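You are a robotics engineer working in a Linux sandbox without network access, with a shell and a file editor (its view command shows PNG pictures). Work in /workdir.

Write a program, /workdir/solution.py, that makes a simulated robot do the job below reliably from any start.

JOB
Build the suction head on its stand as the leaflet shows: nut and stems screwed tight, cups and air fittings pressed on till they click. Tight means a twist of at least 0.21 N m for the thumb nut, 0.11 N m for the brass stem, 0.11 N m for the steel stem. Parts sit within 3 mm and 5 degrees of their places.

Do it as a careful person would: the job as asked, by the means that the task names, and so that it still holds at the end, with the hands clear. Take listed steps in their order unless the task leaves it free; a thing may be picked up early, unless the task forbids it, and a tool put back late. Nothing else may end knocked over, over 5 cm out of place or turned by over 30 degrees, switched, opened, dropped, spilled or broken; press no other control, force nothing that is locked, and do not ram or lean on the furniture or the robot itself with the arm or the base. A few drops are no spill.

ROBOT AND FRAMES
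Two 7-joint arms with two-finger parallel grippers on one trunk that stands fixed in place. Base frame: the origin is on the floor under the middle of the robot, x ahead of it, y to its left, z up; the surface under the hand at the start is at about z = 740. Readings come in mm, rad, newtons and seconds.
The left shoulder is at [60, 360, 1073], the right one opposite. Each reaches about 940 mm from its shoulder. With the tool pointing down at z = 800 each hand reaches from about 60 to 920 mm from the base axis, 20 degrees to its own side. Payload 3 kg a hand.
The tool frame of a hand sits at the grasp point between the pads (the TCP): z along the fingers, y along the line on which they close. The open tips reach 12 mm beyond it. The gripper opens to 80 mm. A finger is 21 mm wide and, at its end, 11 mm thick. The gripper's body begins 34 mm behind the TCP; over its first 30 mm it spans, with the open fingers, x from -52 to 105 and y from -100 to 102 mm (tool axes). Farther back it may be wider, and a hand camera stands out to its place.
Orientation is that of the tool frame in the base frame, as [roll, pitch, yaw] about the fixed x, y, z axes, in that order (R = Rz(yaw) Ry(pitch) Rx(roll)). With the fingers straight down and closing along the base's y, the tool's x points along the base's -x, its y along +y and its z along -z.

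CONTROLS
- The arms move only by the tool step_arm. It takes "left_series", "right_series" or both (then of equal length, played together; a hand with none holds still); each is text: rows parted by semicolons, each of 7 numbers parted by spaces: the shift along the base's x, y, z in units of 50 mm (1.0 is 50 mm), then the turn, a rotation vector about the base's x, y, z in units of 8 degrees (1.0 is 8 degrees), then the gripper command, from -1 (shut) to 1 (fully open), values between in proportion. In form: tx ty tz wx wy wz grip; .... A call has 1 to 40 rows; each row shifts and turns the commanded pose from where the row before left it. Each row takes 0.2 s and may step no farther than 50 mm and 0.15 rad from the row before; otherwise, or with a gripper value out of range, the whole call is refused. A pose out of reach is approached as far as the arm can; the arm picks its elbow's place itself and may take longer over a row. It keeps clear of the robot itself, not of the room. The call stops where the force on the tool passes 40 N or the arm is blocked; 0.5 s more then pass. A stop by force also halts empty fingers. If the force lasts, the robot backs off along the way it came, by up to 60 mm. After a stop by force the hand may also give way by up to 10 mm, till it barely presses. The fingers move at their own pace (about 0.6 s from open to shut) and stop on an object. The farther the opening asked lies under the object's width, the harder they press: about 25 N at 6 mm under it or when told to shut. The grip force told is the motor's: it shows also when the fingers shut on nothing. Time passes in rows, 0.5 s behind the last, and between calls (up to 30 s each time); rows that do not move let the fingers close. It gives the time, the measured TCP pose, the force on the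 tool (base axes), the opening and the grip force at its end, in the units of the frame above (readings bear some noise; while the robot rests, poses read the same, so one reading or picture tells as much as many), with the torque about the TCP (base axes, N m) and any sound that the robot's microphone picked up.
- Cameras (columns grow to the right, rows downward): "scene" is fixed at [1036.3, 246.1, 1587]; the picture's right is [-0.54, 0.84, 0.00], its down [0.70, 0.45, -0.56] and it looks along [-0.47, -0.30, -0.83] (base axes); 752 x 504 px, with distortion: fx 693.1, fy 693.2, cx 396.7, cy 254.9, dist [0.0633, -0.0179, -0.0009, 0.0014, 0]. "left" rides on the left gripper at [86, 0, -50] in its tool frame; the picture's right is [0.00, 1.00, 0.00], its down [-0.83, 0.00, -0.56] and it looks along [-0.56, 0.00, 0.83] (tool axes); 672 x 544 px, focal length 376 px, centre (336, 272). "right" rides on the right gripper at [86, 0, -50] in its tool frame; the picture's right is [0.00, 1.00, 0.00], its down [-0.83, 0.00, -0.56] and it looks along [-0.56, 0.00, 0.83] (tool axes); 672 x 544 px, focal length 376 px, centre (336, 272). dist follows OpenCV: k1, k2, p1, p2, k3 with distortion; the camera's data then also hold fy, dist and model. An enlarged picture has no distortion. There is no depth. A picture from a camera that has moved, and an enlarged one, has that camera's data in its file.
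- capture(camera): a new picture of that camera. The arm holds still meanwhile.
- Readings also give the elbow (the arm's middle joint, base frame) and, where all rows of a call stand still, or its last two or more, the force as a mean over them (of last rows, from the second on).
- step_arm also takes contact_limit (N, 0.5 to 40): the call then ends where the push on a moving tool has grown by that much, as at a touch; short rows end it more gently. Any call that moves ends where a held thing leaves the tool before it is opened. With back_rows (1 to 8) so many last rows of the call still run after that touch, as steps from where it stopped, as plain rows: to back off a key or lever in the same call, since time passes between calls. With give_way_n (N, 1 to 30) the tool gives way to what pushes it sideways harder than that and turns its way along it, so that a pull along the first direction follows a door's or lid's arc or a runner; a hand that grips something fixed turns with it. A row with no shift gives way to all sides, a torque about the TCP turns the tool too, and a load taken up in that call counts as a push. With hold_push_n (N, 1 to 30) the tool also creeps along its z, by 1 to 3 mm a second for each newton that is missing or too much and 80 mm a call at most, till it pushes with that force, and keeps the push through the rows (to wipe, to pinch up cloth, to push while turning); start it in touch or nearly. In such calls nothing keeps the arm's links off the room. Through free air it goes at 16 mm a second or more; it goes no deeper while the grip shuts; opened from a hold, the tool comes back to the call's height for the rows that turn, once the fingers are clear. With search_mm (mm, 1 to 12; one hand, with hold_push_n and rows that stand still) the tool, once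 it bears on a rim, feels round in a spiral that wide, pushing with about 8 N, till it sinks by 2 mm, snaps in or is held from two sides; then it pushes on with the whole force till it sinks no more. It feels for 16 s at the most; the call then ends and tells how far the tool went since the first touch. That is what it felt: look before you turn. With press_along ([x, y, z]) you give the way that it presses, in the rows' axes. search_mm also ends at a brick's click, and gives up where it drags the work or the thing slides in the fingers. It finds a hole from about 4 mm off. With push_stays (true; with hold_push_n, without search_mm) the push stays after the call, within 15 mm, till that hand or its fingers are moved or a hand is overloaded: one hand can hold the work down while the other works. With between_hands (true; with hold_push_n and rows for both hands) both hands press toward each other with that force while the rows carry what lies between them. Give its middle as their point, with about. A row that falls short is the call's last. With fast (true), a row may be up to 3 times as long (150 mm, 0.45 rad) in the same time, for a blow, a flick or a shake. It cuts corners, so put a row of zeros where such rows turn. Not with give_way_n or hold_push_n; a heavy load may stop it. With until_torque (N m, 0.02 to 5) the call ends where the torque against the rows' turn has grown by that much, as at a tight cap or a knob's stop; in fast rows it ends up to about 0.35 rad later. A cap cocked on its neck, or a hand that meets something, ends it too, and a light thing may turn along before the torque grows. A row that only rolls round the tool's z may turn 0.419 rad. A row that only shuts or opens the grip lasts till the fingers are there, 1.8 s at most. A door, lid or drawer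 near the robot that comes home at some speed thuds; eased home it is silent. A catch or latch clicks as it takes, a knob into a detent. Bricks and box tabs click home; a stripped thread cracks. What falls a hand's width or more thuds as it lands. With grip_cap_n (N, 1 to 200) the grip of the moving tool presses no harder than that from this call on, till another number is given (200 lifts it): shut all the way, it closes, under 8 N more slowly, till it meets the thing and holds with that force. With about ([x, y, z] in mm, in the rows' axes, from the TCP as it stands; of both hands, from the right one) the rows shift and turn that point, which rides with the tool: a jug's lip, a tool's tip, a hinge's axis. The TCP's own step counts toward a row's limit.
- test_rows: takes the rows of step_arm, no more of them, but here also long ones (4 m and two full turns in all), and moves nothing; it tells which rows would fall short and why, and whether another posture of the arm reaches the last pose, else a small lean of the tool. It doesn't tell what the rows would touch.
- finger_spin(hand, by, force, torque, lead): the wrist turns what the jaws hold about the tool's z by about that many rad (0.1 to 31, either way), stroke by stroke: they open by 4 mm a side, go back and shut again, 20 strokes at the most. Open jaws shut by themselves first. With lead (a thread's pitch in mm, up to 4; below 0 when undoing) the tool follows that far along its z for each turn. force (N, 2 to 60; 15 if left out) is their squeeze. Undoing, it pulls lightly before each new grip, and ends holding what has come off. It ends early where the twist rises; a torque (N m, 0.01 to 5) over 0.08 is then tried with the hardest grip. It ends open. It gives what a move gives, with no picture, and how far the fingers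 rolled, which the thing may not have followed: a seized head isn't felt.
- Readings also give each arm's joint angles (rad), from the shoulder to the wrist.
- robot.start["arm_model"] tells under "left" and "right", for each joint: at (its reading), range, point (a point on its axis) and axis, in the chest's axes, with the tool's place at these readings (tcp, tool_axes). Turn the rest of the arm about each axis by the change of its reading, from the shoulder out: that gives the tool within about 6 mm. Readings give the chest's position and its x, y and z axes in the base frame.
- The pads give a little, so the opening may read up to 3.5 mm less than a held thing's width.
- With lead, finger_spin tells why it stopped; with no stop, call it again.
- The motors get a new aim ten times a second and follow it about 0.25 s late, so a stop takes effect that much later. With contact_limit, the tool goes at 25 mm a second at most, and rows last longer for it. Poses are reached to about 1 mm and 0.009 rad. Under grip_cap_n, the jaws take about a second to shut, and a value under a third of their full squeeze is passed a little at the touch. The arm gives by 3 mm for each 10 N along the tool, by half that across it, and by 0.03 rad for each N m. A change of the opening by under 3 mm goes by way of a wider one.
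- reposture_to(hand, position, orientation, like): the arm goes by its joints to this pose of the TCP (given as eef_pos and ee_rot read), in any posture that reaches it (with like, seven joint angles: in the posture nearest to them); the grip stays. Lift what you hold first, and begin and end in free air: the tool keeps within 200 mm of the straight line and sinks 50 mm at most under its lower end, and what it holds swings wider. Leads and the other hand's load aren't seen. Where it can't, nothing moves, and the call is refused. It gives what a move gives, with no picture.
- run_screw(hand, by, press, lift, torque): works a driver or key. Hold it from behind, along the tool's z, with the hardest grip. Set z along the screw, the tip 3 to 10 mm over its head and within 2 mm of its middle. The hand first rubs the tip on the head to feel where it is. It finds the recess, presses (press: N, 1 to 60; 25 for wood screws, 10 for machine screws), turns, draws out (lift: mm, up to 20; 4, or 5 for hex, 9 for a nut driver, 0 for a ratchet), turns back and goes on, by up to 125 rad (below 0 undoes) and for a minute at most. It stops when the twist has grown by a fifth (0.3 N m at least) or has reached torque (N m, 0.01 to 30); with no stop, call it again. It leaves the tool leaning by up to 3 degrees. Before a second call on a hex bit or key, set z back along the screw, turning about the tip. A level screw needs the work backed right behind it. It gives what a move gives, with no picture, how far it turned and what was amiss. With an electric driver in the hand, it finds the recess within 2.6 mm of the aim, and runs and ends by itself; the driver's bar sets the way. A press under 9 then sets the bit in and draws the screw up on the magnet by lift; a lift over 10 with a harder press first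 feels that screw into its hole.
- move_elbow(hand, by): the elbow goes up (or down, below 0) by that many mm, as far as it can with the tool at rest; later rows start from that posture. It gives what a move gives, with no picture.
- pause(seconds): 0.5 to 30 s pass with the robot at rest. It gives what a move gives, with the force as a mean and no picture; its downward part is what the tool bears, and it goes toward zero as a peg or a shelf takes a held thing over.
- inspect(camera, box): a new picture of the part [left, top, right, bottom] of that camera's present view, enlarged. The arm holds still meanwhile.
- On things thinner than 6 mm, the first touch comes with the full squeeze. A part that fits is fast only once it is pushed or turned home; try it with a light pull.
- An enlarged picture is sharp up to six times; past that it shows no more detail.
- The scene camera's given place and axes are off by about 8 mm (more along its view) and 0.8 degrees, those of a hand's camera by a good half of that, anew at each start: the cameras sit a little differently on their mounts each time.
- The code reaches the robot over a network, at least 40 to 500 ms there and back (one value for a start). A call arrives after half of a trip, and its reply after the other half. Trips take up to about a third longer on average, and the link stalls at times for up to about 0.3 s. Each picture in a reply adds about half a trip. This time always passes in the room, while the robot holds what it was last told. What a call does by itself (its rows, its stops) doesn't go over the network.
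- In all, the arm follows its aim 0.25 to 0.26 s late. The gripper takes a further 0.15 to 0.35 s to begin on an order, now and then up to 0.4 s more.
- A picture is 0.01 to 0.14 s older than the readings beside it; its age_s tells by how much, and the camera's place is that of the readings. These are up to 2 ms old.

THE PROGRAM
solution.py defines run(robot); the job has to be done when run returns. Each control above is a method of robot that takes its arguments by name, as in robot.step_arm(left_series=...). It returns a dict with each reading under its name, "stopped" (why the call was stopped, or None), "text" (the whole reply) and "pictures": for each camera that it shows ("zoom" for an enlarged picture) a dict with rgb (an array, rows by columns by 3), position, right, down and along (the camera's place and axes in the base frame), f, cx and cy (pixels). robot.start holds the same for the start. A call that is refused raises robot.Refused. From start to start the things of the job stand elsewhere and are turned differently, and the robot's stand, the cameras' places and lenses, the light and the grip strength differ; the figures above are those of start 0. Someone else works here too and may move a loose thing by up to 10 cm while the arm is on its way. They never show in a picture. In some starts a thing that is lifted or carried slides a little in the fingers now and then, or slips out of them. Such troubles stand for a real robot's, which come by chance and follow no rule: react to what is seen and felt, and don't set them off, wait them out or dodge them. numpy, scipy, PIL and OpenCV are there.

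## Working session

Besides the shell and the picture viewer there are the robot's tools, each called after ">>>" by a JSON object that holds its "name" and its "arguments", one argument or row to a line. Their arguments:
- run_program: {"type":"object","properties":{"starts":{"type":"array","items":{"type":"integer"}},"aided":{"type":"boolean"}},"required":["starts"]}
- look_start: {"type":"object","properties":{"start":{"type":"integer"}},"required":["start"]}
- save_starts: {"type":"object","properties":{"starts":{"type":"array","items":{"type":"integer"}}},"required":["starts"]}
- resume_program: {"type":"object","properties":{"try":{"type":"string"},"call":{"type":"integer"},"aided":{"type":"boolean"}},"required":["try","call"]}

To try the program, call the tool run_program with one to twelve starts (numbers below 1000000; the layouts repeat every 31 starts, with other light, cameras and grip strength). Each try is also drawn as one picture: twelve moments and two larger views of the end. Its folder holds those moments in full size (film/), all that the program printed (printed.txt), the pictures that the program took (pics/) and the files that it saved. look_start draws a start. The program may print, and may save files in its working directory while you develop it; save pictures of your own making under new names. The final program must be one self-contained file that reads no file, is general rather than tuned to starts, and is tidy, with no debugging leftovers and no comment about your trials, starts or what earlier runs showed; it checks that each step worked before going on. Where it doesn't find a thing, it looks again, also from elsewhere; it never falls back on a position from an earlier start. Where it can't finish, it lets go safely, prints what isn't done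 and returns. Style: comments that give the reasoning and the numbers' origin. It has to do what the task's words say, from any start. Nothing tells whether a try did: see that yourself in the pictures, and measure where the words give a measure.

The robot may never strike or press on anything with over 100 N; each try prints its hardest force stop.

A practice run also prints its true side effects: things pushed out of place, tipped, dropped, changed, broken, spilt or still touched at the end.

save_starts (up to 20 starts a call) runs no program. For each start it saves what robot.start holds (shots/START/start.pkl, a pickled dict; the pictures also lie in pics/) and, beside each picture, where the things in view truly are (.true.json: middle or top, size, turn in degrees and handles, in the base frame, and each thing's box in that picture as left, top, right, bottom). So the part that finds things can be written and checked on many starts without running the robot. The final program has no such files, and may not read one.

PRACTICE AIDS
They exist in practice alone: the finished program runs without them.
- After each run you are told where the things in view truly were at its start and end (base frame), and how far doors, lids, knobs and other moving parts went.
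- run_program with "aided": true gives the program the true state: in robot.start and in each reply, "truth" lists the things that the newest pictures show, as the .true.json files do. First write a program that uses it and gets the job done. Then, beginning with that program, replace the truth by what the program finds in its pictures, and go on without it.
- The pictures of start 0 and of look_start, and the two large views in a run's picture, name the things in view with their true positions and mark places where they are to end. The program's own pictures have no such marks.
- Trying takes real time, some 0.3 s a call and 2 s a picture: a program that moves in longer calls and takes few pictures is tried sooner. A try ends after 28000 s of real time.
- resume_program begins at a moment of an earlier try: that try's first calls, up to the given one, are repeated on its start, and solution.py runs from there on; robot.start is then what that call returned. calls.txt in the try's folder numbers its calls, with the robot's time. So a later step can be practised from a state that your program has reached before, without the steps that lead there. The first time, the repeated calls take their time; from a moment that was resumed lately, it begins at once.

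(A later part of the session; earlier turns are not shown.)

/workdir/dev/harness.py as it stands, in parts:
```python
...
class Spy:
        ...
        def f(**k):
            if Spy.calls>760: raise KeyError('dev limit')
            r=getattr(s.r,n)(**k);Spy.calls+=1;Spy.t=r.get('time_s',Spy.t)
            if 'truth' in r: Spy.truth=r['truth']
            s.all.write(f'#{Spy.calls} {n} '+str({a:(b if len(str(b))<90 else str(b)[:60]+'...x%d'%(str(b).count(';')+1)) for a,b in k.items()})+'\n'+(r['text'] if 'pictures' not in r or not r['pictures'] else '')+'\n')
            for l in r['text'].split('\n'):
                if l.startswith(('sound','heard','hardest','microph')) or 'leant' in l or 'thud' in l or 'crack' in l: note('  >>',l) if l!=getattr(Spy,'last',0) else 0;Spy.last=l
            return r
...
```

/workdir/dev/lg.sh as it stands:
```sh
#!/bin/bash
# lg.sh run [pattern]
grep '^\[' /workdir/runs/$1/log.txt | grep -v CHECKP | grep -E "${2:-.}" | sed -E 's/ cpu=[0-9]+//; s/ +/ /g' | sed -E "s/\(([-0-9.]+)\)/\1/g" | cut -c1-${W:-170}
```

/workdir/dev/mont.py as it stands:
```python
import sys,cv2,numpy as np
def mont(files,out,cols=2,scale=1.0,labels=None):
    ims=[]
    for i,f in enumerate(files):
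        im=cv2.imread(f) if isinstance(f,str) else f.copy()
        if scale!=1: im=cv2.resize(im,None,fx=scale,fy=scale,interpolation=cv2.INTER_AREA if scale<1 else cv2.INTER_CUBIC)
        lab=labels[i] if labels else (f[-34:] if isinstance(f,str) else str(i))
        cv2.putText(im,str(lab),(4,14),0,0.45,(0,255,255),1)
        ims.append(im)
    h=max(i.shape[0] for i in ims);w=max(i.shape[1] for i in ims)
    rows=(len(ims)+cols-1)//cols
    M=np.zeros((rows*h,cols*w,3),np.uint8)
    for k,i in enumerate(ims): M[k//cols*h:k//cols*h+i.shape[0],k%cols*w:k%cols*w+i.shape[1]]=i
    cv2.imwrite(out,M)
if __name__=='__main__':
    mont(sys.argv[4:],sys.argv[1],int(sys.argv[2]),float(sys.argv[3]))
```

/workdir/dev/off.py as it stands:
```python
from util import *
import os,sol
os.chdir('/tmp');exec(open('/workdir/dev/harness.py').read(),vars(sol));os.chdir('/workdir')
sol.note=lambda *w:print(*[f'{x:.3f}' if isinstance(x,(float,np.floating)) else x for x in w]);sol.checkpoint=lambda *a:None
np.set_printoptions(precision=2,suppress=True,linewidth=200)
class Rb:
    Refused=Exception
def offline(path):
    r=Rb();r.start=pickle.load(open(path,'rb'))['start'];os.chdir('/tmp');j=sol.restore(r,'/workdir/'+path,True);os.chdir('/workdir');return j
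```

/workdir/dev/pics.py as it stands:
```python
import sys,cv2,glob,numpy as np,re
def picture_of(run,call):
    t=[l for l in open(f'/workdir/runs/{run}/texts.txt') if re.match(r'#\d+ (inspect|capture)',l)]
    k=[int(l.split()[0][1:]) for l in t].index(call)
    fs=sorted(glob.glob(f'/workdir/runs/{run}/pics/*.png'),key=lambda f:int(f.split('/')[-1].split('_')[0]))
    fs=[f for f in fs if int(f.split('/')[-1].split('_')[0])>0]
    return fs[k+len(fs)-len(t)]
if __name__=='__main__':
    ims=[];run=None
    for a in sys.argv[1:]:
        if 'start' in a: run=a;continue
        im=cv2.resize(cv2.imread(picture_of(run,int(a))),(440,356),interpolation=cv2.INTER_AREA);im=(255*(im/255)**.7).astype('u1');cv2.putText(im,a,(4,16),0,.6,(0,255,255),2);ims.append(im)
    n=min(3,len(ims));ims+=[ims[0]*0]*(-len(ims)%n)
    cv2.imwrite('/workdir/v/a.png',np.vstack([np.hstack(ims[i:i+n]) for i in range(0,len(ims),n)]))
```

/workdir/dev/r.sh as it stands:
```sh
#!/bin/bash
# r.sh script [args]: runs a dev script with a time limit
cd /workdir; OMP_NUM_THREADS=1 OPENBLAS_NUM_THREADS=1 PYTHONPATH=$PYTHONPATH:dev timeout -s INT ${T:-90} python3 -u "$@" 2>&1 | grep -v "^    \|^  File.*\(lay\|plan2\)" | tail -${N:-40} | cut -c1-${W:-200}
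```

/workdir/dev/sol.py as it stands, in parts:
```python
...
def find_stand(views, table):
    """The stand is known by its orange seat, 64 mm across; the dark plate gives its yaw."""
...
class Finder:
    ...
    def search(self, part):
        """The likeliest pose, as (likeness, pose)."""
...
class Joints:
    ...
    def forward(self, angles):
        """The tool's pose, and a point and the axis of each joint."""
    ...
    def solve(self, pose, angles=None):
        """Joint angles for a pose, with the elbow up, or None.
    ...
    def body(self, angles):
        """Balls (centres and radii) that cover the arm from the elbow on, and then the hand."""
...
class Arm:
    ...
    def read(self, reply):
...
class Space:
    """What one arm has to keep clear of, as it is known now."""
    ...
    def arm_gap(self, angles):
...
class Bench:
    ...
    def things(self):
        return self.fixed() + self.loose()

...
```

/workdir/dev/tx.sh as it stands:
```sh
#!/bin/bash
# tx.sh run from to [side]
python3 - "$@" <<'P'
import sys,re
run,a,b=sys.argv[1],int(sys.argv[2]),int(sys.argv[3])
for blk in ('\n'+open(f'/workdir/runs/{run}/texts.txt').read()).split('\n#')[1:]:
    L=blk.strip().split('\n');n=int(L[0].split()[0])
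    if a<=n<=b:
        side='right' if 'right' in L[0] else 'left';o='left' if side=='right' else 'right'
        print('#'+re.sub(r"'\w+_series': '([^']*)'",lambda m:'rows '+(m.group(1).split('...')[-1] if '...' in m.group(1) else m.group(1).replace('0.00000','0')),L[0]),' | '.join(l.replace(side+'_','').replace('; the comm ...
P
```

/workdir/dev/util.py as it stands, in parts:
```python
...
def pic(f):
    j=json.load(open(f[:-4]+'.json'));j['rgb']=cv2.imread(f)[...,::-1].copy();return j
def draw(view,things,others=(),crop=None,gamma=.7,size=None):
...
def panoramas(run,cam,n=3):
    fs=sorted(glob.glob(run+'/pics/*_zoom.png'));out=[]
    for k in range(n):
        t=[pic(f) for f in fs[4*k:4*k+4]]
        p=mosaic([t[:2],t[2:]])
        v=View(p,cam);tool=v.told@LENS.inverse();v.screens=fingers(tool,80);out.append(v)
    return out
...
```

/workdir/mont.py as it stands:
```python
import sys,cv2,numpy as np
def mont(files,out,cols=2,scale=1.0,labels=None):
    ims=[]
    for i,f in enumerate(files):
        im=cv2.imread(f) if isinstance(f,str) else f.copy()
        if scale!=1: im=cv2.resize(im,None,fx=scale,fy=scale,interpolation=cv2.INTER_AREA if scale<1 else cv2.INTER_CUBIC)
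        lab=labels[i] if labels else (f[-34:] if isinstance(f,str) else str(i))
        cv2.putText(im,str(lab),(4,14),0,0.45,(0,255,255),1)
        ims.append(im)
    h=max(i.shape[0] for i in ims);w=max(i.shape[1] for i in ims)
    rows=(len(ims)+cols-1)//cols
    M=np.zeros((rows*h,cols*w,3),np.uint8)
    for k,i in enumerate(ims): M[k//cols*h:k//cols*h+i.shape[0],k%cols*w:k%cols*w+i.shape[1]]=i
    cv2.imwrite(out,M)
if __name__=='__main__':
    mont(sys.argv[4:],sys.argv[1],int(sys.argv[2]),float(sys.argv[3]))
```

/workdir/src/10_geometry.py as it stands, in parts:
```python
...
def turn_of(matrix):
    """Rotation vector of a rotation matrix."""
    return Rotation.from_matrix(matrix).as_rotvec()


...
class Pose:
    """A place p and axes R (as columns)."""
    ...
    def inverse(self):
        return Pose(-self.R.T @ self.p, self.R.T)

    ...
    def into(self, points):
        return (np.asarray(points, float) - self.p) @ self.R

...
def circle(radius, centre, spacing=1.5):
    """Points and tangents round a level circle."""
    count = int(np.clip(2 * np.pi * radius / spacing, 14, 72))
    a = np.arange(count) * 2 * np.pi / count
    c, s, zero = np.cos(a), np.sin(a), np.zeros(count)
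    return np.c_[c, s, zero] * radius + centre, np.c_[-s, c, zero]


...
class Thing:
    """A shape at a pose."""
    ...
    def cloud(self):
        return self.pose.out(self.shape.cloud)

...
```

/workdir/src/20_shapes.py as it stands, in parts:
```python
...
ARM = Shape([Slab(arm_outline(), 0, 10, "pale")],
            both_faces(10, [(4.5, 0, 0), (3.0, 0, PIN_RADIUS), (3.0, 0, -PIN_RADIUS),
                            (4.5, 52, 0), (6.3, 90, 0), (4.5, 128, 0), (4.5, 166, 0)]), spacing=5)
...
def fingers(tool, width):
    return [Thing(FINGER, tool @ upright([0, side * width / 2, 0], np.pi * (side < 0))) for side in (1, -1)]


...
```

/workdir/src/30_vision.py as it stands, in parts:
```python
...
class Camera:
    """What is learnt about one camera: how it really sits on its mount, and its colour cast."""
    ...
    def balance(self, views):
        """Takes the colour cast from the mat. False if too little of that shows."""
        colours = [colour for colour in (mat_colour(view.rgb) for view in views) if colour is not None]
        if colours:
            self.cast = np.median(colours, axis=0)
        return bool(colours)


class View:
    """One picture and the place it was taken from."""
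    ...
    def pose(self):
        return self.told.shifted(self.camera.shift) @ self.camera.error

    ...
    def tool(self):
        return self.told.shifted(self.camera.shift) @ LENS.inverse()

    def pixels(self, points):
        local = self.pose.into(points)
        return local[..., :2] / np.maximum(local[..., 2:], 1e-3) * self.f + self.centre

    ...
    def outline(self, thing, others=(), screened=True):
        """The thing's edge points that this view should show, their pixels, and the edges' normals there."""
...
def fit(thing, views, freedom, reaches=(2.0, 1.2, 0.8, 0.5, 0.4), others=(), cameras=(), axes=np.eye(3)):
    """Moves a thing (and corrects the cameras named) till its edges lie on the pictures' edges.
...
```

View /workdir/v/a.png

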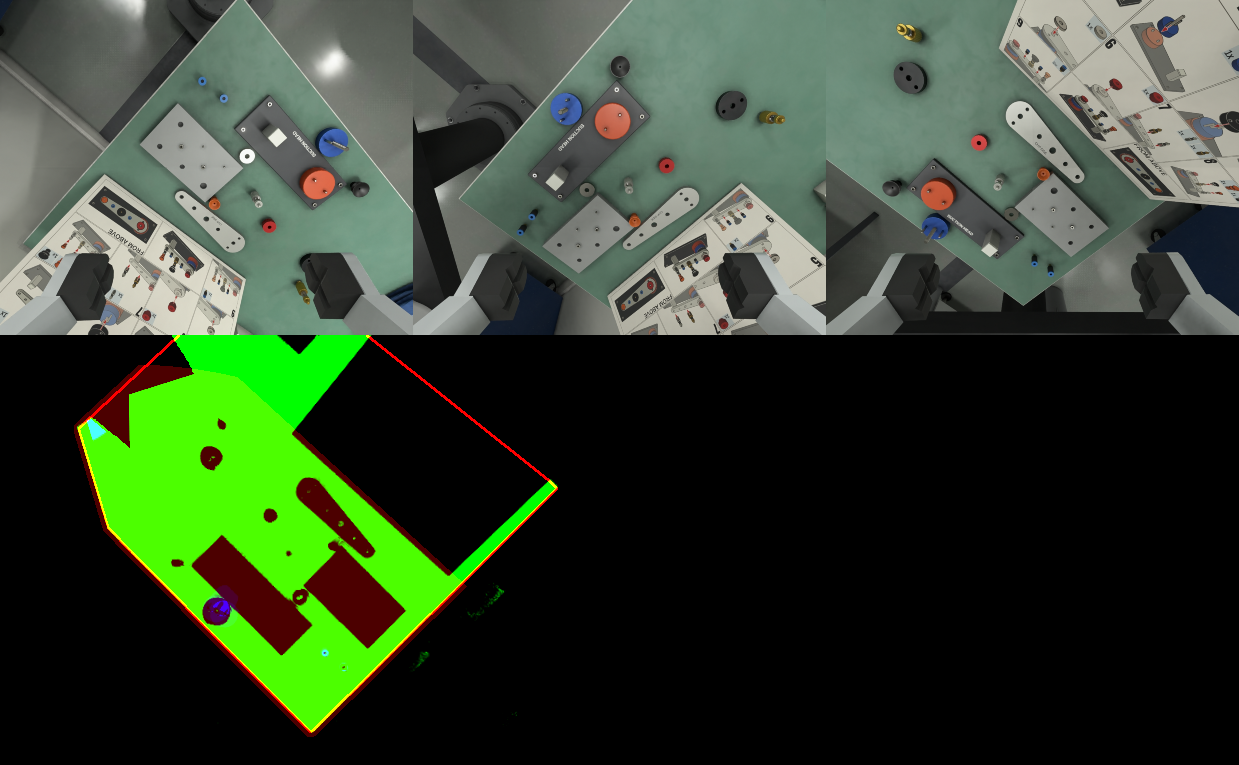

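```bash
cd /workdir && for r in runs/025_*; do echo $(basename $r) $(dev/lg.sh $(basename $r) "\] stand |leaflet|calibrated" | cut -d']' -f2- | tr '\n' ' '); done | cut -c1-290; grep -n "def panoramas" -A12 dev/util.py
```

```text
025_start33 stand 0.651 leaflet 0.846 [ 595.25 -267.5 739.54] -3.019 calibrated left 0.431 [682.27 51.69 739.26] -3.097 [-0.57 -0.39 -0.95] [-3.01 2.44 -0.6 ] calibrated right 0.787 [685.17 50.05 739.76] -3.101 [ 0.03 -0.05 0.19] [-1.74 0.9 5.05]
025_start34 stand 0.859 leaflet 0.933 [ 569.93 -224.85 740.09] 3.101 calibrated left 0.804 [684.81 50.25 739.65] 3.138 [ 0.42 0.54 -0.87] [-3.62 -1.94 1.13] calibrated right 0.846 [685.09 50.44 739.95] 3.138 [0.03 0.19 0.12] [ 0.94 -0.73 -3.95]
025_start35 stand 0.861 leaflet 0.925 [ 539.35 -259.57 739.17] 3.115 calibrated left 0.814 [634.9 49.78 739.71] 3.141 [-0.06 0.57 -0.88] [ 3.39 -0.45 -2.76] calibrated right 0.829 [635.08 49.81 739.81] 3.142 [-0.02 0.09 -0.02] [-0.5 -0.57 -0.01]
025_start36 stand 0.858 leaflet 0.871 [ 719.13 -118.62 739.63] -2.305 calibrated left 0.842 [590.41 166.47 739.54] -2.354 [-0.44 -0.45 -0.73] [-1.01 -1.01 1.07]
025_start37 stand 0.853 leaflet 0.956 [ 508.3 -233.14 741.52] -3.120 calibrated left 0.811 [634.63 50.15 739.97] 3.139 [ 0.65 -0.19 -0.81] [ 0.08 -3.64 4.8 ] calibrated right 0.791 [634.85 50.17 740.03] 3.140 [ 0.11 0.15 -0.09] [ 1.17 -2.21 -9.16]
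025_start39 stand 0.854 leaflet 0.951 [ 786.09 -100.8 738.59] -2.421 calibrated left 0.756 [590.41 166.68 740.09] -2.356 [-0.57 0.67 -0.85] [ 0.06 -1.09 -3.66] calibrated right 0.827 [590.79 166.87 739.93] -2.355 [-0.13 -0.04 0.11] [ 1.04 -1.66 2.15]
025_start40 stand 0.868 leaflet 0.969 [ 600.74 -321.37 741.25] 2.901 calibrated left 0.811 [635.1 -0.38 739.79] -3.137 [-0.5 -0.54 -0.74] [-4.36 3.11 4.61] calibrated right 0.760 [635.03 -0.29 739.62] -3.137 [-0.11 -0.03 -0.01] [-0.61 2.68 0.72]
025_start41 stand 0.873 leaflet 0.957 [ 559.9 -298.11 738.1 ] 2.960 calibrated left 0.833 [635.09 -0.36 740.04] -3.136 [ 0.64 -0.25 -0.85] [-2.44 -1.93 -7.09] calibrated right 0.806 [634.89 -0.33 739.82] -3.135 [-0.11 0. 0.11] [-1.71 0.82 2.24]
025_start42 stand 0.871 leaflet 0.974 [ 544.19 -297.07 738.84] 3.077 calibrated left 0.793 [634.94 -0.41 739.63] -3.134 [ 0.57 0.45 -0.74] [ 3.01 0.5 -3.43] calibrated right 0.723 [635.13 -0.17 740. ] -3.134 [0.09 0.12 0.1 ] [-1.19 -3.16 1.21]
025_start44 stand 0.870 leaflet 0.972 [ 738.23 -100.86 741.45] -2.407 calibrated left 0.802 [590.11 166.52 739.92] -2.357 [-0.18 0.43 -0.65] [-3.73 -0.72 5.7 ]
025_start45 stand 0.876 leaflet 0.910 [ 660.37 -365.31 739.55] -3.132 calibrated left 0.810 [735.03 -50.21 739.51] -3.141 [ 0.05 0.67 -0.84] [-2.53 1.03 1.3 ] calibrated right 0.801 [735.07 -50.02 739.74] -3.140 [-0.15 0.28 0.06] [-3.23 -0.74 2.69]
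025_start46 stand 0.863 leaflet 0.891 [ 758.14 -121.6 739.53] -2.226 calibrated left 0.722 [591.33 165.97 738.56] -2.360 [-0.27 0.44 -0.78] [ 1.52 -2.73 -3.77]
42:def panoramas(run,cam,n=3):
43-    fs=sorted(glob.glob(run+'/pics/*_zoom.png'));out=[]
44-    for k in range(n):
45-        t=[pic(f) for f in fs[4*k:4*k+4]]
46-        p=mosaic([t[:2],t[2:]])
47-        v=View(p,cam);tool=v.told@LENS.inverse();v.screens=fingers(tool,80);out.append(v)
48-    return out
49-def truths(s):
50-    seen={}
51-    for f in glob.glob(f'shots/{s%31}/pics/*.true.json'):
52-        for t in json.load(open(f))['things']: seen[(t['name'],tuple(t['centre']))]=t
53-    return list(seen.values())
```

```bash
cd /workdir && cat > dev/q.py <<'E'
from util import *
np.set_printoptions(precision=2,suppress=True,linewidth=200)
run='runs/025_start33'
cam=Camera();V=panoramas(run,cam);cam.balance(V);cam.shift=np.array([-.57,-.39,-.95])
st=find_stand(V,740);print(st.pose.p,st.pose.yaw)
ims=[draw(v,[st],[],gamma=1) for v in V]
for k in range(3):
    print(fit(st,V,[15,15,4,0,0,.1],(10,7,5,3,2,1.5,1),cameras=[cam]),st.pose.p,st.pose.yaw,cam.error.p,turn_of(cam.error.R)*57)
def crop(v):
    c=v.pixels(st.middle);return c
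out=[]
for v in V:
    im=np.clip(v.rgb,0,255).astype('u1')[...,::-1].copy()
    for x,y in v.outline(st)[1]: cv2.circle(im,(int(x),int(y)),1,(0,0,255),-1)
    c=v.pixels(st.middle);out.append(cv2.getRectSubPix(im,(440,440),(float(c[0]),float(c[1]))))
cv2.imwrite('v/a.png',np.hstack(out))
E
dev/r.sh dev/q.py
```

```text
[682.  54. 740.] -3.0717794835100203
0.8477546549835706 [685.21  49.94 740.23] -3.139947771158567 [ 7.79 -1.86 -0.53] [-0.31  0.09  0.01]
0.8493975903614458 [685.21  49.93 740.4 ] -3.1400692615361065 [ 7.8  -1.79 -0.68] [-0.31  0.09  0.01]
0.848302300109529 [685.21  49.93 740.52] -3.140079659573053 [ 7.8  -1.76 -0.79] [-0.31  0.09  0.01]
```

View /workdir/v/a.png

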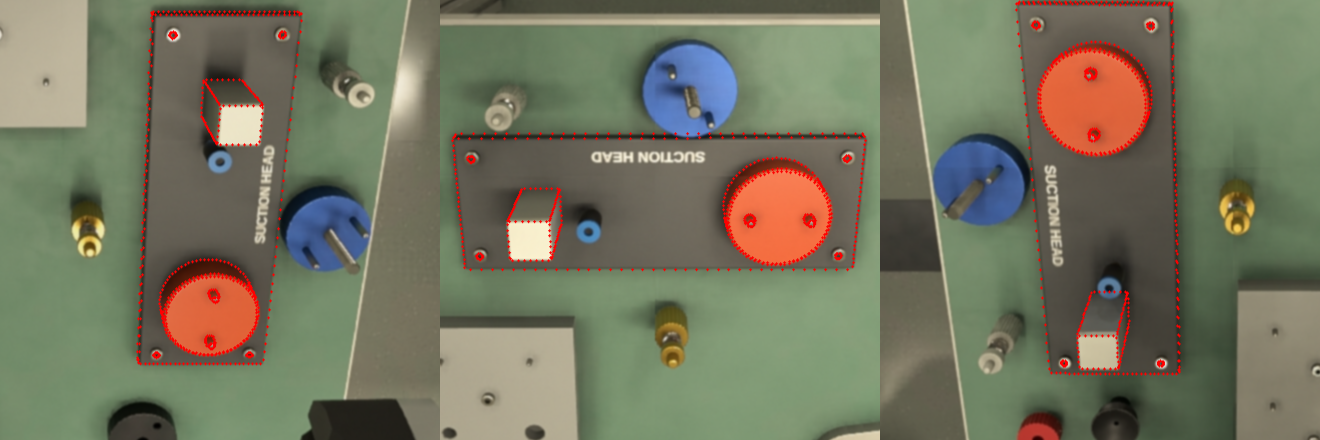

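```bash
cd /workdir && W=170 dev/lg.sh 025_start40 | sed -n 15,75p | grep -v "hold .*-1.500"
```

```text
[28 t=40] plan tool flange None
[28 t=40] aside tool flange 12 ('right', 5.56, ([-0.56, 0. , -0.83]), ([ 0. , 0. , 51.5]), ([360. , -28. , 739.79]), 0.0, 0.0, (21.8, ([ 0., 0., 50.])))
[41 t=94] calibrated right 0.760 [635.03 -0.29 739.62] -3.137 [-0.11 -0.03 -0.01] [-0.61 2.68 0.72]
[43 t=105] sight tool flange [-0.45 -1.36 -0. ] 0.007 0.768 0.546
[46 t=111] width 7.100 7.800 [ 0.48 -0.25 -0.48] 200
[48 t=114] hold tool flange 0.000 [ 0. -0. -1.01] -0.007 0.856 0.510 7.100
[51 t=126] put down tool flange [ 0.02 0.51 -1.02] [-0.2 -1. 1.3] True
[54 t=130] sight tool flange [-0.17 0.12 -0. ] -0.002 0.743 0.574
[54 t=130] plan tool flange ('right', 0.07, ([ 0., 0., -1.]), 0, ([ 0., 0., 38.]), (21.8, ([ 0., 0., 50.])), (21.8, ([ 0., 0., 50.])))
[56 t=134] sight tool flange [ 0.09 -0.31 -0. ] -0.001 0.791 0.569
[59 t=140] width 7.100 7.800 [ 0.16 -0.22 -0.69] 200
[61 t=142] hold tool flange 0.000 [0. 0. 0.58] -0.001 0.725 0.464 7.100
[63 t=147] hold tool flange 0.000 [ 0. -0. -3.33] 0.008 0.579 0.435 7.000
[63 t=147] hold tool flange 1.500 [ 0. 0. -3.46] 0.009 0.608 0.443 7.000
[68 t=155] lower tool flange [0.41 0.89 9.22] [ 0. -0.5 0.3] True
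[69 t=164] search [0.81 0.09 0.72] [ 0.33 -0.2 5.92] stopped in row 5 (right hand): it sank and bears again, or is held from two sides; the commanded pose is now the meas
[73 t=168] head [ 0.51 -0.08 -0. ] 0.000 0.005 0.877
[74 t=168] sight tool flange [ 0.47 -0.12 -0. ] -0.003 0.846 0.527
[74 t=168] plan spacer ('right', 0.28, ([ 0., 0., -1.]), 0, ([ 0. , 0. , 14.5]), (65.8, ([ 0., 0., 61.])), (65.8, ([ 0., 0., 61.])))
[76 t=176] sight spacer [-0.24 -0.51 -0. ] 0.001 0.676 0.604
[79 t=183] width 51.000 51.800 [ 0.71 -0.25 0.27] 200
[81 t=186] hold spacer 0.000 [-0. 0. -0.28] 0.000 0.588 0.536 51.000
[84 t=193] head [ 0.57 -0.54 -0. ] 0.005 -0.003 0.902
[85 t=193] hold spacer 0.000 [ 0. 0. -0.09] 0.002 0.571 0.533 51.000
[90 t=204] lower spacer [-0.35 -0.18 -0.07] [-0.8 0.4 0.9] True
[94 t=209] head [ 0.38 -0.3 -0. ] -0.003 0.040 0.809
[95 t=209] sight spacer [ 0.55 -0.8 -0. ] -0.073 0.763 0.519
[95 t=209] plan tool arm ('right', 0.16, ([ 0., 0., -1.]), 67, ([ 0. , 0. , 13.3]), (59.181000000000004, ([ 0., 0., 50.])), (59.181000000000004, ([ 0., 0., 50.])))
[98 t=215] sight tool arm [-1.97 0.1 -0. ] 0.001 0.789 0.568
[101 t=222] width 44.400 45.181 [ 0.66 0.17 -1.02] 200
[103 t=225] hold tool arm 0.000 [-0.04 0.25 -0.24] 0.003 0.524 0.315 44.400
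[105 t=230] hold tool arm 0.000 [-0.01 0.14 1.05] 0.002 0.577 0.229 43.800
[109 t=236] lower tool arm [-0.38 0.6 25.21] [-0.5 0. -2.4] True
[110 t=240] wiggle [-0.18 0.1 25.21] [-0.1 0.2 -0.7] None
[111 t=257] search [-1.98 0.1 24.31] [-1.71 -0.34 5.87] None
[112 t=261] wiggle [-1.58 1.1 24.41] [-0.9 1.3 3.5] None
[113 t=273] search [-7.18 2.6 3.61] [-1.49 -0.28 4.51] stopped in row 5 (right hand): it sank and bears again, or is held from two sides; the commanded pose is now the me
[114 t=277] wiggle [-7.08 3. 3.21] [-1.3 0.4 2.4] None
[115 t=285] search [-9.48 -1.4 2.61] [-2.27 0.08 5.57] stopped in row 5 (right hand): it sank and bears again, or is held from two sides; the commanded pose is now the me
[115 t=285] SETBACK the tool arm doesn't go in
[119 t=296] put down tool arm [-0.1 -0.03 3.71] [-0.9 0.2 -1.3] True
[123 t=300] sight tool arm [ 7.15 7.69 -0. ] 0.005 0.788 0.631
[123 t=300] plan tool arm ('right', 0.11, ([ 0., 0., -1.]), 67, ([ 0. , 0. , 13.3]), (59.181000000000004, ([ 0., 0., 50.])), (59.181000000000004, ([ 0., 0., 50.])))
[126 t=303] sight tool arm [ 0.19 0.04 -0. ] 0.001 0.774 0.609
[129 t=310] width 44.300 45.181 [ 0.58 0.2 -0.82] 200
[131 t=313] hold tool arm 0.000 [-0.16 0.16 0.06] 0.003 0.626 0.380 44.300
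[133 t=317] hold tool arm 0.000 [ 0.01 -0.17 -0.06] -0.002 0.628 0.325 44.300
[137 t=323] lower tool arm [-0.24 0.16 22.9 ] [-0.2 -0.2 -2. ] True
[138 t=327] wiggle [-0.14 -0.04 22.7 ] [-0.8 -0.1 1.7] None
[139 t=344] search [-1.24 1.66 22. ] [-2.01 -0.33 5.93] None
[140 t=348] wiggle [-1.54 0.76 21.7 ] [-0.2 0.6 2.6] None
[141 t=365] search [-1.94 -0.24 21.4 ] [-2.17 -0.4 5.92] None
[142 t=369] wiggle [-1.54 0.86 21.6 ] [-1.2 0.2 1.1] None
[143 t=384] search [ 1.16 -3.94 3. ] [-1.68 -0.96 5.01] stopped in row 5 (right hand): it sank and bears again, or is held from two sides; the commanded pose is now the m
[143 t=384] SETBACK the tool arm doesn't go in
[147 t=396] put down tool arm [0.33 0.63 0.2 ] [0.8 0.1 0.1] True
[151 t=400] sight tool arm [ 1.55 4.09 -0. ] 0.026 0.799 0.590
[151 t=400] plan tool arm ('right', 0.11, ([ 0., 0., -1.]), 67, ([ 0. , 0. , 13.3]), (59.181000000000004, ([ 0., 0., 50.])), (59.181000000000004, ([ 0., 0., 50.])))
[154 t=403] sight tool arm [ 0.11 -0.07 -0. ] 0.000 0.795 0.597
[157 t=410] width 44.300 45.181 [-0.25 0.29 -0.82] 200
```

```bash
cd /workdir && python3 dev/pics.py 025_start40 93 95 103 105 131 133; W=170 dev/lg.sh 025_start40 | awk -F'[][ ]' '$2>=157 && $2<=300' | grep -v "hold .*-1.500\|wiggle\|width\|plan" | head -30
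```

```text
[159 t=413] hold tool arm 0.000 [-0.37 0.35 -0.03] 0.007 0.642 0.427 44.300
[161 t=417] hold tool arm 0.000 [ 0. -0.09 -0.04] -0.001 0.675 0.318 44.300
[161 t=417] hold tool arm 1.500 [ 0.01 -0.12 -0.07] -0.002 0.675 0.317 44.300
[166 t=424] lower tool arm [-0.54 -0.47 22.64] [-0.2 0.6 -1.2] True
[168 t=446] search [ 1.66 -0.67 22.04] [-1.78 -0.44 5.97] None
[170 t=466] search [-7.14 -2.47 19.64] [-2.1 0.06 5.79] None
[172 t=487] search [-2.44 0.43 20.64] [-2.22 -0.12 5.87] None
[172 t=487] SETBACK the tool arm doesn't go in
[176 t=498] put down tool arm [ 0.35 0.32 -0.07] [-0.6 0.8 -3.3] True
[180 t=502] sight tool arm [ 1.67 2.78 -0. ] 0.013 0.770 0.560
[183 t=505] sight tool arm [ 0.35 0.43 -0. ] 0.001 0.801 0.560
[188 t=515] hold tool arm 0.000 [ 0.17 -0.16 -0.32] -0.003 0.619 0.433 44.200
[190 t=518] hold tool arm 0.000 [-0. 0.06 -0.05] 0.001 0.635 0.341 44.200
[190 t=518] hold tool arm 1.500 [-0. 0.07 -0.07] 0.001 0.643 0.340 44.200
[195 t=526] lower tool arm [-0.84 0.25 21.43] [-0.2 -1.1 -2. ] True
[197 t=547] search [-1.54 3.25 19.63] [-1.37 -0.14 5.78] None
[199 t=558] search [-3.24 4.65 8.53] [-1.46 -0.41 4.5 ] stopped in row 5 (right hand): it sank and bears again, or is held from two sides; the commanded pose is now the m
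[201 t=578] search [-3.64 0.75 4.43] [-0.84 1.33 5.7 ] None
[201 t=578] SETBACK the tool arm doesn't go in
[205 t=590] put down tool arm [ 0.03 0.5 -0.87] [ 0. -0.3 -0.6] True
[209 t=594] sight tool arm [ 0.72 6.22 -0. ] 0.060 0.810 0.550
[212 t=597] sight tool arm [ 0.23 0.17 -0. ] 0.002 0.785 0.599
[217 t=607] hold tool arm 0.000 [-0.08 0.07 -0.42] 0.001 0.672 0.456 44.300
[219 t=610] hold tool arm 0.000 [-0.01 0.13 -0. ] 0.002 0.709 0.361 44.300
[219 t=610] hold tool arm 1.500 [-0. 0.1 -0.05] 0.001 0.687 0.359 44.300
[221 t=615] lower tool arm [-0.51 0.1 19.87] [ 0.3 -0.4 -1.8] True
[223 t=629] search [-9.51 -2.4 17.37] [-1.9 -0.25 5.86] None
[225 t=650] search [-6.01 -3.4 17.57] [-1.59 -0.28 5.89] None
[227 t=671] search [-5.71 1.2 17.37] [-1.37 -0.37 5.87] None
[227 t=671] SETBACK the tool arm doesn't go in
```

View /workdir/v/a.png

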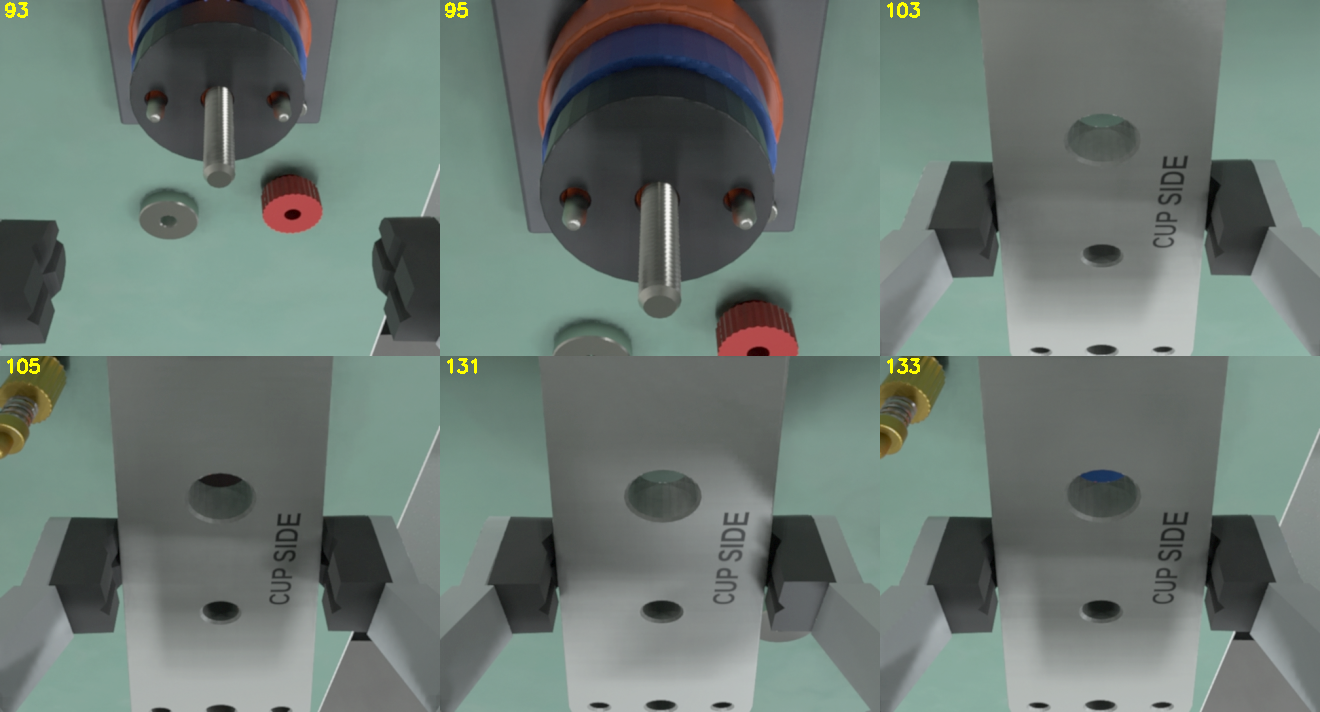

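```bash
cd /workdir && for r in runs/02[345]_*; do echo $(basename $r) $(dev/lg.sh $(basename $r) "plan tool arm \(|lower tool arm" | sed -E "s/.*plan tool arm \('(.)[a-z]*', [0-9.]*, \(\[([^]]*)\]\), ([0-9]*).*/\1 x\3/; s/.*lower tool arm (\[[^]]*\]).*/\1/" | head -6| tr '\n' ' '); done; dev/tx.sh 025_start40 101 109 | cut -c1-250
```

```text
023_start0 [79 t=137] plan tool arm ('left', 2.41, 0, 46, ([ 0. , 0. , 13.3]), (62.478, ([ 0., 0., 50.])), (62.478, ([ 0., 0., 50.]))) [-0.68 0.45 5.83]
023_start12 [119 t=206] plan tool arm ('right', 2.35, -0.3, 77, ([-6. , 0. , 15.87]), (57.611000000000004, ([ 0., 0., 50.])), (57.611000000000004, ([ 0., 0., 50.]))) [ 1.1 0.3 18.72]
023_start3 [69 t=108] plan tool arm ('right', 1.39, 0, 67, ([ 0. , 0. , 13.3]), (59.181000000000004, ([ 0., 0., 50.])), (59.181000000000004, ([ 0., 0., 50.]))) [ 0.21 1.61 20.99]
023_start6 [68 t=130] plan tool arm ('right', 4.3, 0, 46, ([ 6. , 0. , 13.3]), (62.478, ([ 0., 0., 50.])), (62.478, ([ 0., 0., 50.]))) [ 1.02 -0.58 26.24]
024_start1 r x67 [-0.48 1.08 4.53]
024_start10
024_start12 r x77 [-0.02 -0.54 4.69]
024_start15 l x67 [0.54 0.06 0.7 ]
024_start3 r x67 [ 0.64 0.3 -0.62]
024_start5
024_start6 r x46 [ 0.56 0.7 26.87]
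024_start7 r x67 [ 0.64 0.37 22.69]
025_start33
025_start34 r x67 [-0.28 0.3 20.51]
025_start35 r x67 [ 1.34 0.08 22.24]
025_start36 l x67 [-0.08 -0.03 -0.68]
025_start37 r x46 [-1.09 -0.66 0.18]
025_start39 l x67 [ 0.78 0.26 -0.94]
025_start40 r x67 [-0.38 0.6 25.21] r x67 [-0.24 0.16 22.9 ] r x67 [-0.54 -0.47 22.64]
025_start41
025_start42
025_start44 l x67 l x67 [ 1.23 -0.6 19.71]
025_start45 r x77 [-1.31 -0.03 3.79]
025_start46 l x67 [-0.22 0.13 5.37]
#101 step_arm {rows 0 0 0 0 0 0 -1.00000, 'grip_cap_n': 200} time_s: 222.5 | eef_pos: [668.1, -205.9, 752.1] | ee_rot: [-3.141, -0.005, -2.998] | contact_force: [0.1, -0.1, 1.9] | mean force: [-0.23, -0.08, 2.8] | gripper_width: 44.4 | finger_force: 
#102 step_arm {rows x6, 'contact_limit': 15} time_s: 225.4 | eef_pos: [666.9, -206.6, 802.1] | ee_rot: [-3.141, -0.005, -2.998] | contact_force: [1.1, -0.2, -1.9] | gripper_width: 44.4 | finger_force: 24.8
#103 inspect {'camera': 'right', 'box': [148, 243, 519, 544]} 
#104 step_arm {rows x12} time_s: 229.5 | eef_pos: [568.8, -4.1, 863.5] | ee_rot: [3.14, -0.002, -3.093] | contact_force: [-0.9, -1.1, -2.2] | gripper_width: 43.8 | finger_force: 22.8
#105 inspect {'camera': 'right', 'box': [149, 243, 520, 544]} 
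#106 step_arm {rows x3, 'contact_limit': 6} time_s: 231.5 | eef_pos: [568.3, -3.3, 848.4] | ee_rot: [3.14, -0.004, -3.11] | contact_force: [-0.3, -0.8, -2.5] | gripper_width: 43.8 | finger_force: 23.1
#107 step_arm {rows x2} time_s: 232.7 | eef_pos: [569.5, -2.9, 848.1] | ee_rot: [3.14, -0.004, -3.11] | contact_force: [-1.0, -0.4, -2.7] | gripper_width: 43.8 | finger_force: 22.9
#108 step_arm {rows x2} time_s: 233.8 | eef_pos: [568.5, -3.1, 848.8] | ee_rot: [3.14, -0.004, -3.11] | contact_force: [0.1, 0.4, -2.3] | gripper_width: 43.8 | finger_force: 23.5
#109 step_arm {rows x13, 'contact_limit': 5} time_s: 235.7 | eef_pos: [568.4, -2.7, 838.3] | ee_rot: [3.14, -0.004, -3.11] | contact_force: [-0.5, 0.0, -2.4] | gripper_width: 43.8 | finger_force: 23.1 | stopped in row 6 (right hand): the force on the
```

```bash
cd /workdir && cat > dev/q.py <<'E'
from off import *
from pics import picture_of
import re
for run in sorted(os.listdir('runs')):
    if not run.startswith('025'): continue
    log=open(f'runs/{run}/log.txt').read()
    for m in list(re.finditer(r'\[(\d+) [^\n]*CHECKPOINT over tool arm\n',log))[:2]:
        n=int(m.group(1));b=offline(f'runs/{run}/state_{n}.pkl').bench;a=b.working
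        v=View(pic(picture_of(run,n)),a.camera,fingers(a.pose,a.width));p=v.tool@a.hold
        rest=log[m.end():].split('CHECKPOINT')[0];mv=re.findall(r'(?:lower tool arm|search) \[([^\]]*)\]',rest)
        mv=[np.array(x.split(),float)@b.stand.pose.R for x in mv]
        o=[]
        for fr in([2,2,2,0,0,.03],[2,2,2,.05,.05,.03]):
            t=Thing(ARM,p);s=fit(t,[v],fr,(3,2,1.5,1,.7,.5,.4));d=p.inverse()@t.pose;o.append(f'{s:.2f} {d.p} {turn_of(d.R)*57.3}')
        print(run[4:],a.name[0],'hub' if a.hold.p[0]>0 else 'tip',*o,'|',mv[0],mv[-1],f'{b.swing:.3f}')
E
W=250 dev/r.sh dev/q.py
```

```text
start34 r tip 0.77 [-0.29 -0.15 -0.79] [-0.    0.    0.62] 1.00 [-0.45 -0.19 -0.03] [-0.43  0.52  0.62] | [ 0.28 -0.3  20.51] [ 1.28  0.1  -0.29] 0.013
start35 r hub 0.65 [-2.47  0.04 -1.83] [-0.    0.   -0.79] 0.71 [-2.33  0.08 -0.41] [ 0.58  1.21 -0.62] | [-1.34 -0.08 22.24] [3.66 0.32 0.74] 0.010
start36 l hub 0.94 [ 0.48 -0.03 -0.27] [-0.    0.    0.07] 0.94 [ 0.49 -0.02 -0.34] [ 0.08 -0.08  0.07] | [ 0.08 -0.04 -0.68] [ 0.08 -0.04 -0.68] -0.000
start37 r tip 0.83 [-1.26  0.14 -0.85] [ 0.   -0.    0.17] 0.99 [-1.95  0.16 -0.8 ] [-0.12  0.55  0.26] | [1.09 0.66 0.18] [1.09 0.66 0.18] -0.035
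start39 l hub 0.96 [ 1.08 -0.02 -0.32] [-0.   -0.    0.03] 0.97 [ 1.1  -0.02 -0.36] [-0.13 -0.07  0.03] | [-0.74  0.37 -0.94] [-0.74  0.37 -0.94] -0.037
start40 r tip 0.48 [ 0.23  0.47 -0.07] [ 0.    0.   -0.69] 0.86 [-6.06  0.02 -1.97] [0.1  2.21 0.03] | [ 0.38 -0.6  25.21] [9.49 1.35 2.61] 0.040
start40 r tip 0.81 [-1.15 -0.11 -1.  ] [-0.   -0.   -0.01] 0.81 [-1.19 -0.12 -1.  ] [-0.11  0.02 -0.01] | [ 0.24 -0.16 22.9 ] [-1.14  3.95  3.  ] 0.040
start44 l hub 0.90 [ 0.89 -0.09 -0.34] [-0.   -0.    0.02] 0.94 [ 0.9  -0.09 -0.37] [ 0.02 -0.06  0.02] | [-0.45  1.29 19.71] [ 0.19 -0.9  -1.19] 0.029
start45 r tip 0.85 [-0.53  0.07 -0.29] [-0.    0.    0.03] 0.85 [-0.24  0.18 -0.01] [0.93 0.13 0.01] | [1.31 0.03 3.79] [1.31 0.03 3.79] -0.052
start46 l hub 0.91 [ 0.76  0.29 -1.  ] [-0.   -0.    0.07] 0.92 [ 0.86  0.28 -1.1 ] [-0.14 -0.38  0.16] | [ 0.06 -0.25  5.37] [ 0.06 -0.25  5.37] -0.043
```

```bash
cd /workdir && cat > dev/q.py <<'E'
from off import *
import re
def angles(run,n,side):
    blk=[x for x in ('\n'+open(f'runs/{run}/texts.txt').read()).split('\n#') if x.startswith(f'{n} ')][0]
    return np.array(eval(re.search(side+r'_joint angles: (\[.*\])',blk).group(1)))
b=offline('runs/025_start42/state_47.pkl').bench;a=b.arms[1]
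for n in (61,63,64,65,72,74,76):
  try:
    q=angles('025_start42',n,'right');S=Space(b,a);tool,pts,ax=a.joints.forward(q);c,r,k=a.joints.body(q)
    q2=a.joints.solve(tool)
    D=[(np.linalg.norm(t.cloud[:,None]-c[:k],axis=2)-r[:k]).min(0) for t in b.things()]
    i=np.argmin([d.min() for d in D]);t=b.things()[i]
    print(n,tool.p,q,f'{S.arm_gap(q):.0f}',q2,q2 is not None and f'{S.arm_gap(q2):.0f}',getattr(t,'name',i),D[i].argmin(),f'{D[i].min():.0f}','wrist',pts[4],pts[6])
  except Exception as e: print(n,repr(e))
print(b.leaflet.pose.p)
E
W=250 dev/r.sh dev/q.py; dev/tx.sh 025_start42 61 64 | cut -c1-400; grep -h "leant" runs/025_*/log.txt | wc -l;  grep -c "leant" runs/025_*/log.txt | tr '\n' ' '
```

```text
61 [879.08 -43.3  817.79] [ 0.2   1.28  0.24  0.99 -0.46  0.15 -2.96] 48 [ 0.31  1.25  0.09  1.02 -0.06  0.12 -3.21] 45 2 10 48 wrist [ 699.4  -142.16  910.23] [816.93 -71.4  890.92]
63 [882.51 -45.21 769.02] [ 0.22  1.45  0.25  0.8  -0.45  0.16 -2.98] 20 [ 0.32  1.42  0.09  0.84 -0.07  0.13 -3.19] 16 brass stem 6 20 wrist [ 700.16 -140.29  860.2 ] [819.67 -72.65 841.81]
64 [885.51 -47.11 769.41] [ 0.22  1.47  0.26  0.78 -0.45  0.16 -3.  ] 18 [ 0.31  1.44  0.1   0.8  -0.06  0.14 -3.21] 17 brass stem 6 18 wrist [ 701.78 -141.51  858.51] [822.1  -74.93 841.56]
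65 [878.97 -44.07 816.92] [ 0.2   1.28  0.23  1.   -0.48  0.13 -2.92] 48 [ 0.31  1.25  0.08  1.03 -0.07  0.1  -3.18] 42 2 10 48 wrist [ 699.12 -144.26  907.58] [815.79 -71.81 889.29]
72 [874.47 -44.79 817.95] [ 0.27  1.25  0.17  0.92 -0.56  0.43 -2.57] 63 [ 0.37  1.24 -0.    0.94 -0.3   0.39 -2.68] 57 tool flange 7 63 wrist [ 706.82 -120.13  947.64] [819.12 -53.93 900.73]
74 [880.3  -46.1  771.35] [ 0.29  1.43  0.15  0.72 -0.55  0.43 -2.59] 29 [ 0.38  1.42 -0.02  0.74 -0.29  0.39 -2.69] 22 tool flange 7 29 wrist [ 708.8  -119.25  897.21] [823.24 -54.87 853.  ]
76 [875.16 -44.32 817.05] [ 0.28  1.25  0.15  0.93 -0.58  0.4  -2.55] 60 [ 0.38  1.24 -0.02  0.95 -0.31  0.36 -2.66] 53 tool flange 7 60 wrist [ 706.11 -121.41  943.86] [818.19 -53.64 898.7 ]
[ 544.19 -297.07  738.84]
#61 step_arm {rows x36} time_s: 119.5 | eef_pos: [879.3, -44.3, 817.8] | ee_rot: [3.139, -0.752, 0.428] | contact_force: [-0.4, -0.5, 0.1] | gripper_width: 65.8 | finger_force: 0.1
#62 inspect {'camera': 'right', 'box': [214, 301, 450, 492]} 
#63 step_arm {rows .x7, 'contact_limit': 6} time_s: 122.7 | eef_pos: [881.7, -45.8, 768.7] | ee_rot: [3.142, -0.756, 0.414] | contact_force: [-0.4, 0.0, -1.1] | gripper_width: 65.8 | finger_force: 0.0 | the right forearm leant on something, up to 26 N
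#64 step_arm {rows x6, 'contact_limit': 3} time_s: 124.0 | eef_pos: [885.3, -47.4, 768.3] | ee_rot: [-3.14, -0.763, 0.41] | contact_force: [0.6, 1.0, 0.6] | gripper_width: 65.8 | finger_force: 0.0 | the right forearm leant on something, up to 47 N | hardest press of base, trunk or arm so far: 47 N | stops so far: 1 | stopped in row 5 (right hand): the arm was blocked (forearm on something outside)
8
runs/025_start33/log.txt:0 runs/025_start34/log.txt:0 runs/025_start35/log.txt:0 runs/025_start36/log.txt:0 runs/025_start37/log.txt:0 runs/025_start39/log.txt:0 runs/025_start40/log.txt:0 runs/025_start41/log.txt:0 runs/025_start42/log.txt:8 runs/025_start44/log.txt:0 runs/025_start45/log.txt:0 runs/025_start46/log.txt:0 
```

```bash
cd /workdir && cat > dev/q.py <<'E'
from off import *
import re
for run in ('025_start42','024_start6','024_start10','023_start6','023_start3','024_start15'):
  seen=set()
  for blk in ('\n'+open(f'runs/{run}/texts.txt').read()).split('\n#')[1:]:
    m=re.search(r'the (\w+) (\w+) leant on something, up to (\d+)',blk)
    if not m or 'blocked' not in blk and int(m.group(3))<25: continue
    n=int(blk.split()[0]);side=m.group(1);q=np.array(eval(re.search(side+r'_joint angles: (\[.*\])',blk).group(1)))
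    if tuple(q.round(1)) in seen: continue
    seen.add(tuple(q.round(1)))
    st=max(k for k in (int(f[6:-4]) for f in os.listdir('runs/'+run) if f.startswith('state')) if k<=n)
    b=offline(f'runs/{run}/state_{st}.pkl').bench;a=b.arms[side=='right']
    tool,pts,ax=a.joints.forward(q);back=ax[4]*np.sign(ax[4]@(pts[3]-pts[4]));F=Pose(pts[4],np.column_stack([back,ax[5],np.cross(back,ax[5])]))
    c,r,k=a.joints.body(q);o=[]
    for t in b.things():
        D=np.linalg.norm(t.cloud[:,None]-c[:k],axis=2)-r[:k];i=D.min(1).argmin()
        o.append((D.min(),getattr(t,'name','fix'),F.into(t.cloud[i]).round()))
    o.sort(key=lambda x:x[0]);print(run,n,side[0],m.group(2),m.group(3),*[f'{x[1]} {x[0]:.0f} {x[2]}' for x in o[:2]],'up',F.R[2])
E
W=250 dev/r.sh dev/q.py
```

```text
025_start42 63 r forearm 26 brass stem 20 [-71. -70.  31.] orange cup 23 [-30.  70.  75.] up [ 0.61 -0.11 -0.79]
025_start42 64 r forearm 47 brass stem 18 [-69. -68.  30.] orange cup 23 [-27.  70.  76.] up [ 0.6  -0.1  -0.79]
025_start42 74 r forearm 32 tool flange 29 [-18. 150.  11.] fix 44 [396. -68. 193.] up [ 0.54 -0.3  -0.79]
025_start42 75 r forearm 47 tool flange 30 [-18. 151.  11.] fix 43 [397. -70. 190.] up [ 0.54 -0.29 -0.79]
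024_start6 151 l forearm 46 tool flange 11 [ -17. -107.   53.] washer 21 [ -32. -100.   63.] up [ 0.53  0.28 -0.8 ]
024_start6 159 l forearm 28 tool flange 21 [ -34. -131.   28.] washer 32 [ -46. -129.   43.] up [ 0.56  0.6  -0.56]
024_start6 160 l forearm 31 tool flange 20 [ -34. -130.   26.] washer 31 [ -46. -129.   41.] up [ 0.56  0.62 -0.54]
024_start10 71 r forearm 42 tool flange 25 [-33. 141.  -3.] fix 72 [-78. 166.  26.] up [ 0.55 -0.63 -0.56]
024_start10 82 r forearm 28 fix -16 [390.   4. 144.] tool arm 11 [-48.  24.  56.] up [ 0.6  -0.34 -0.72]
023_start6 129 l forearm 45 tool flange 8 [ -17. -103.   52.] washer 18 [-33. -96.  62.] up [ 0.54  0.27 -0.79]
```

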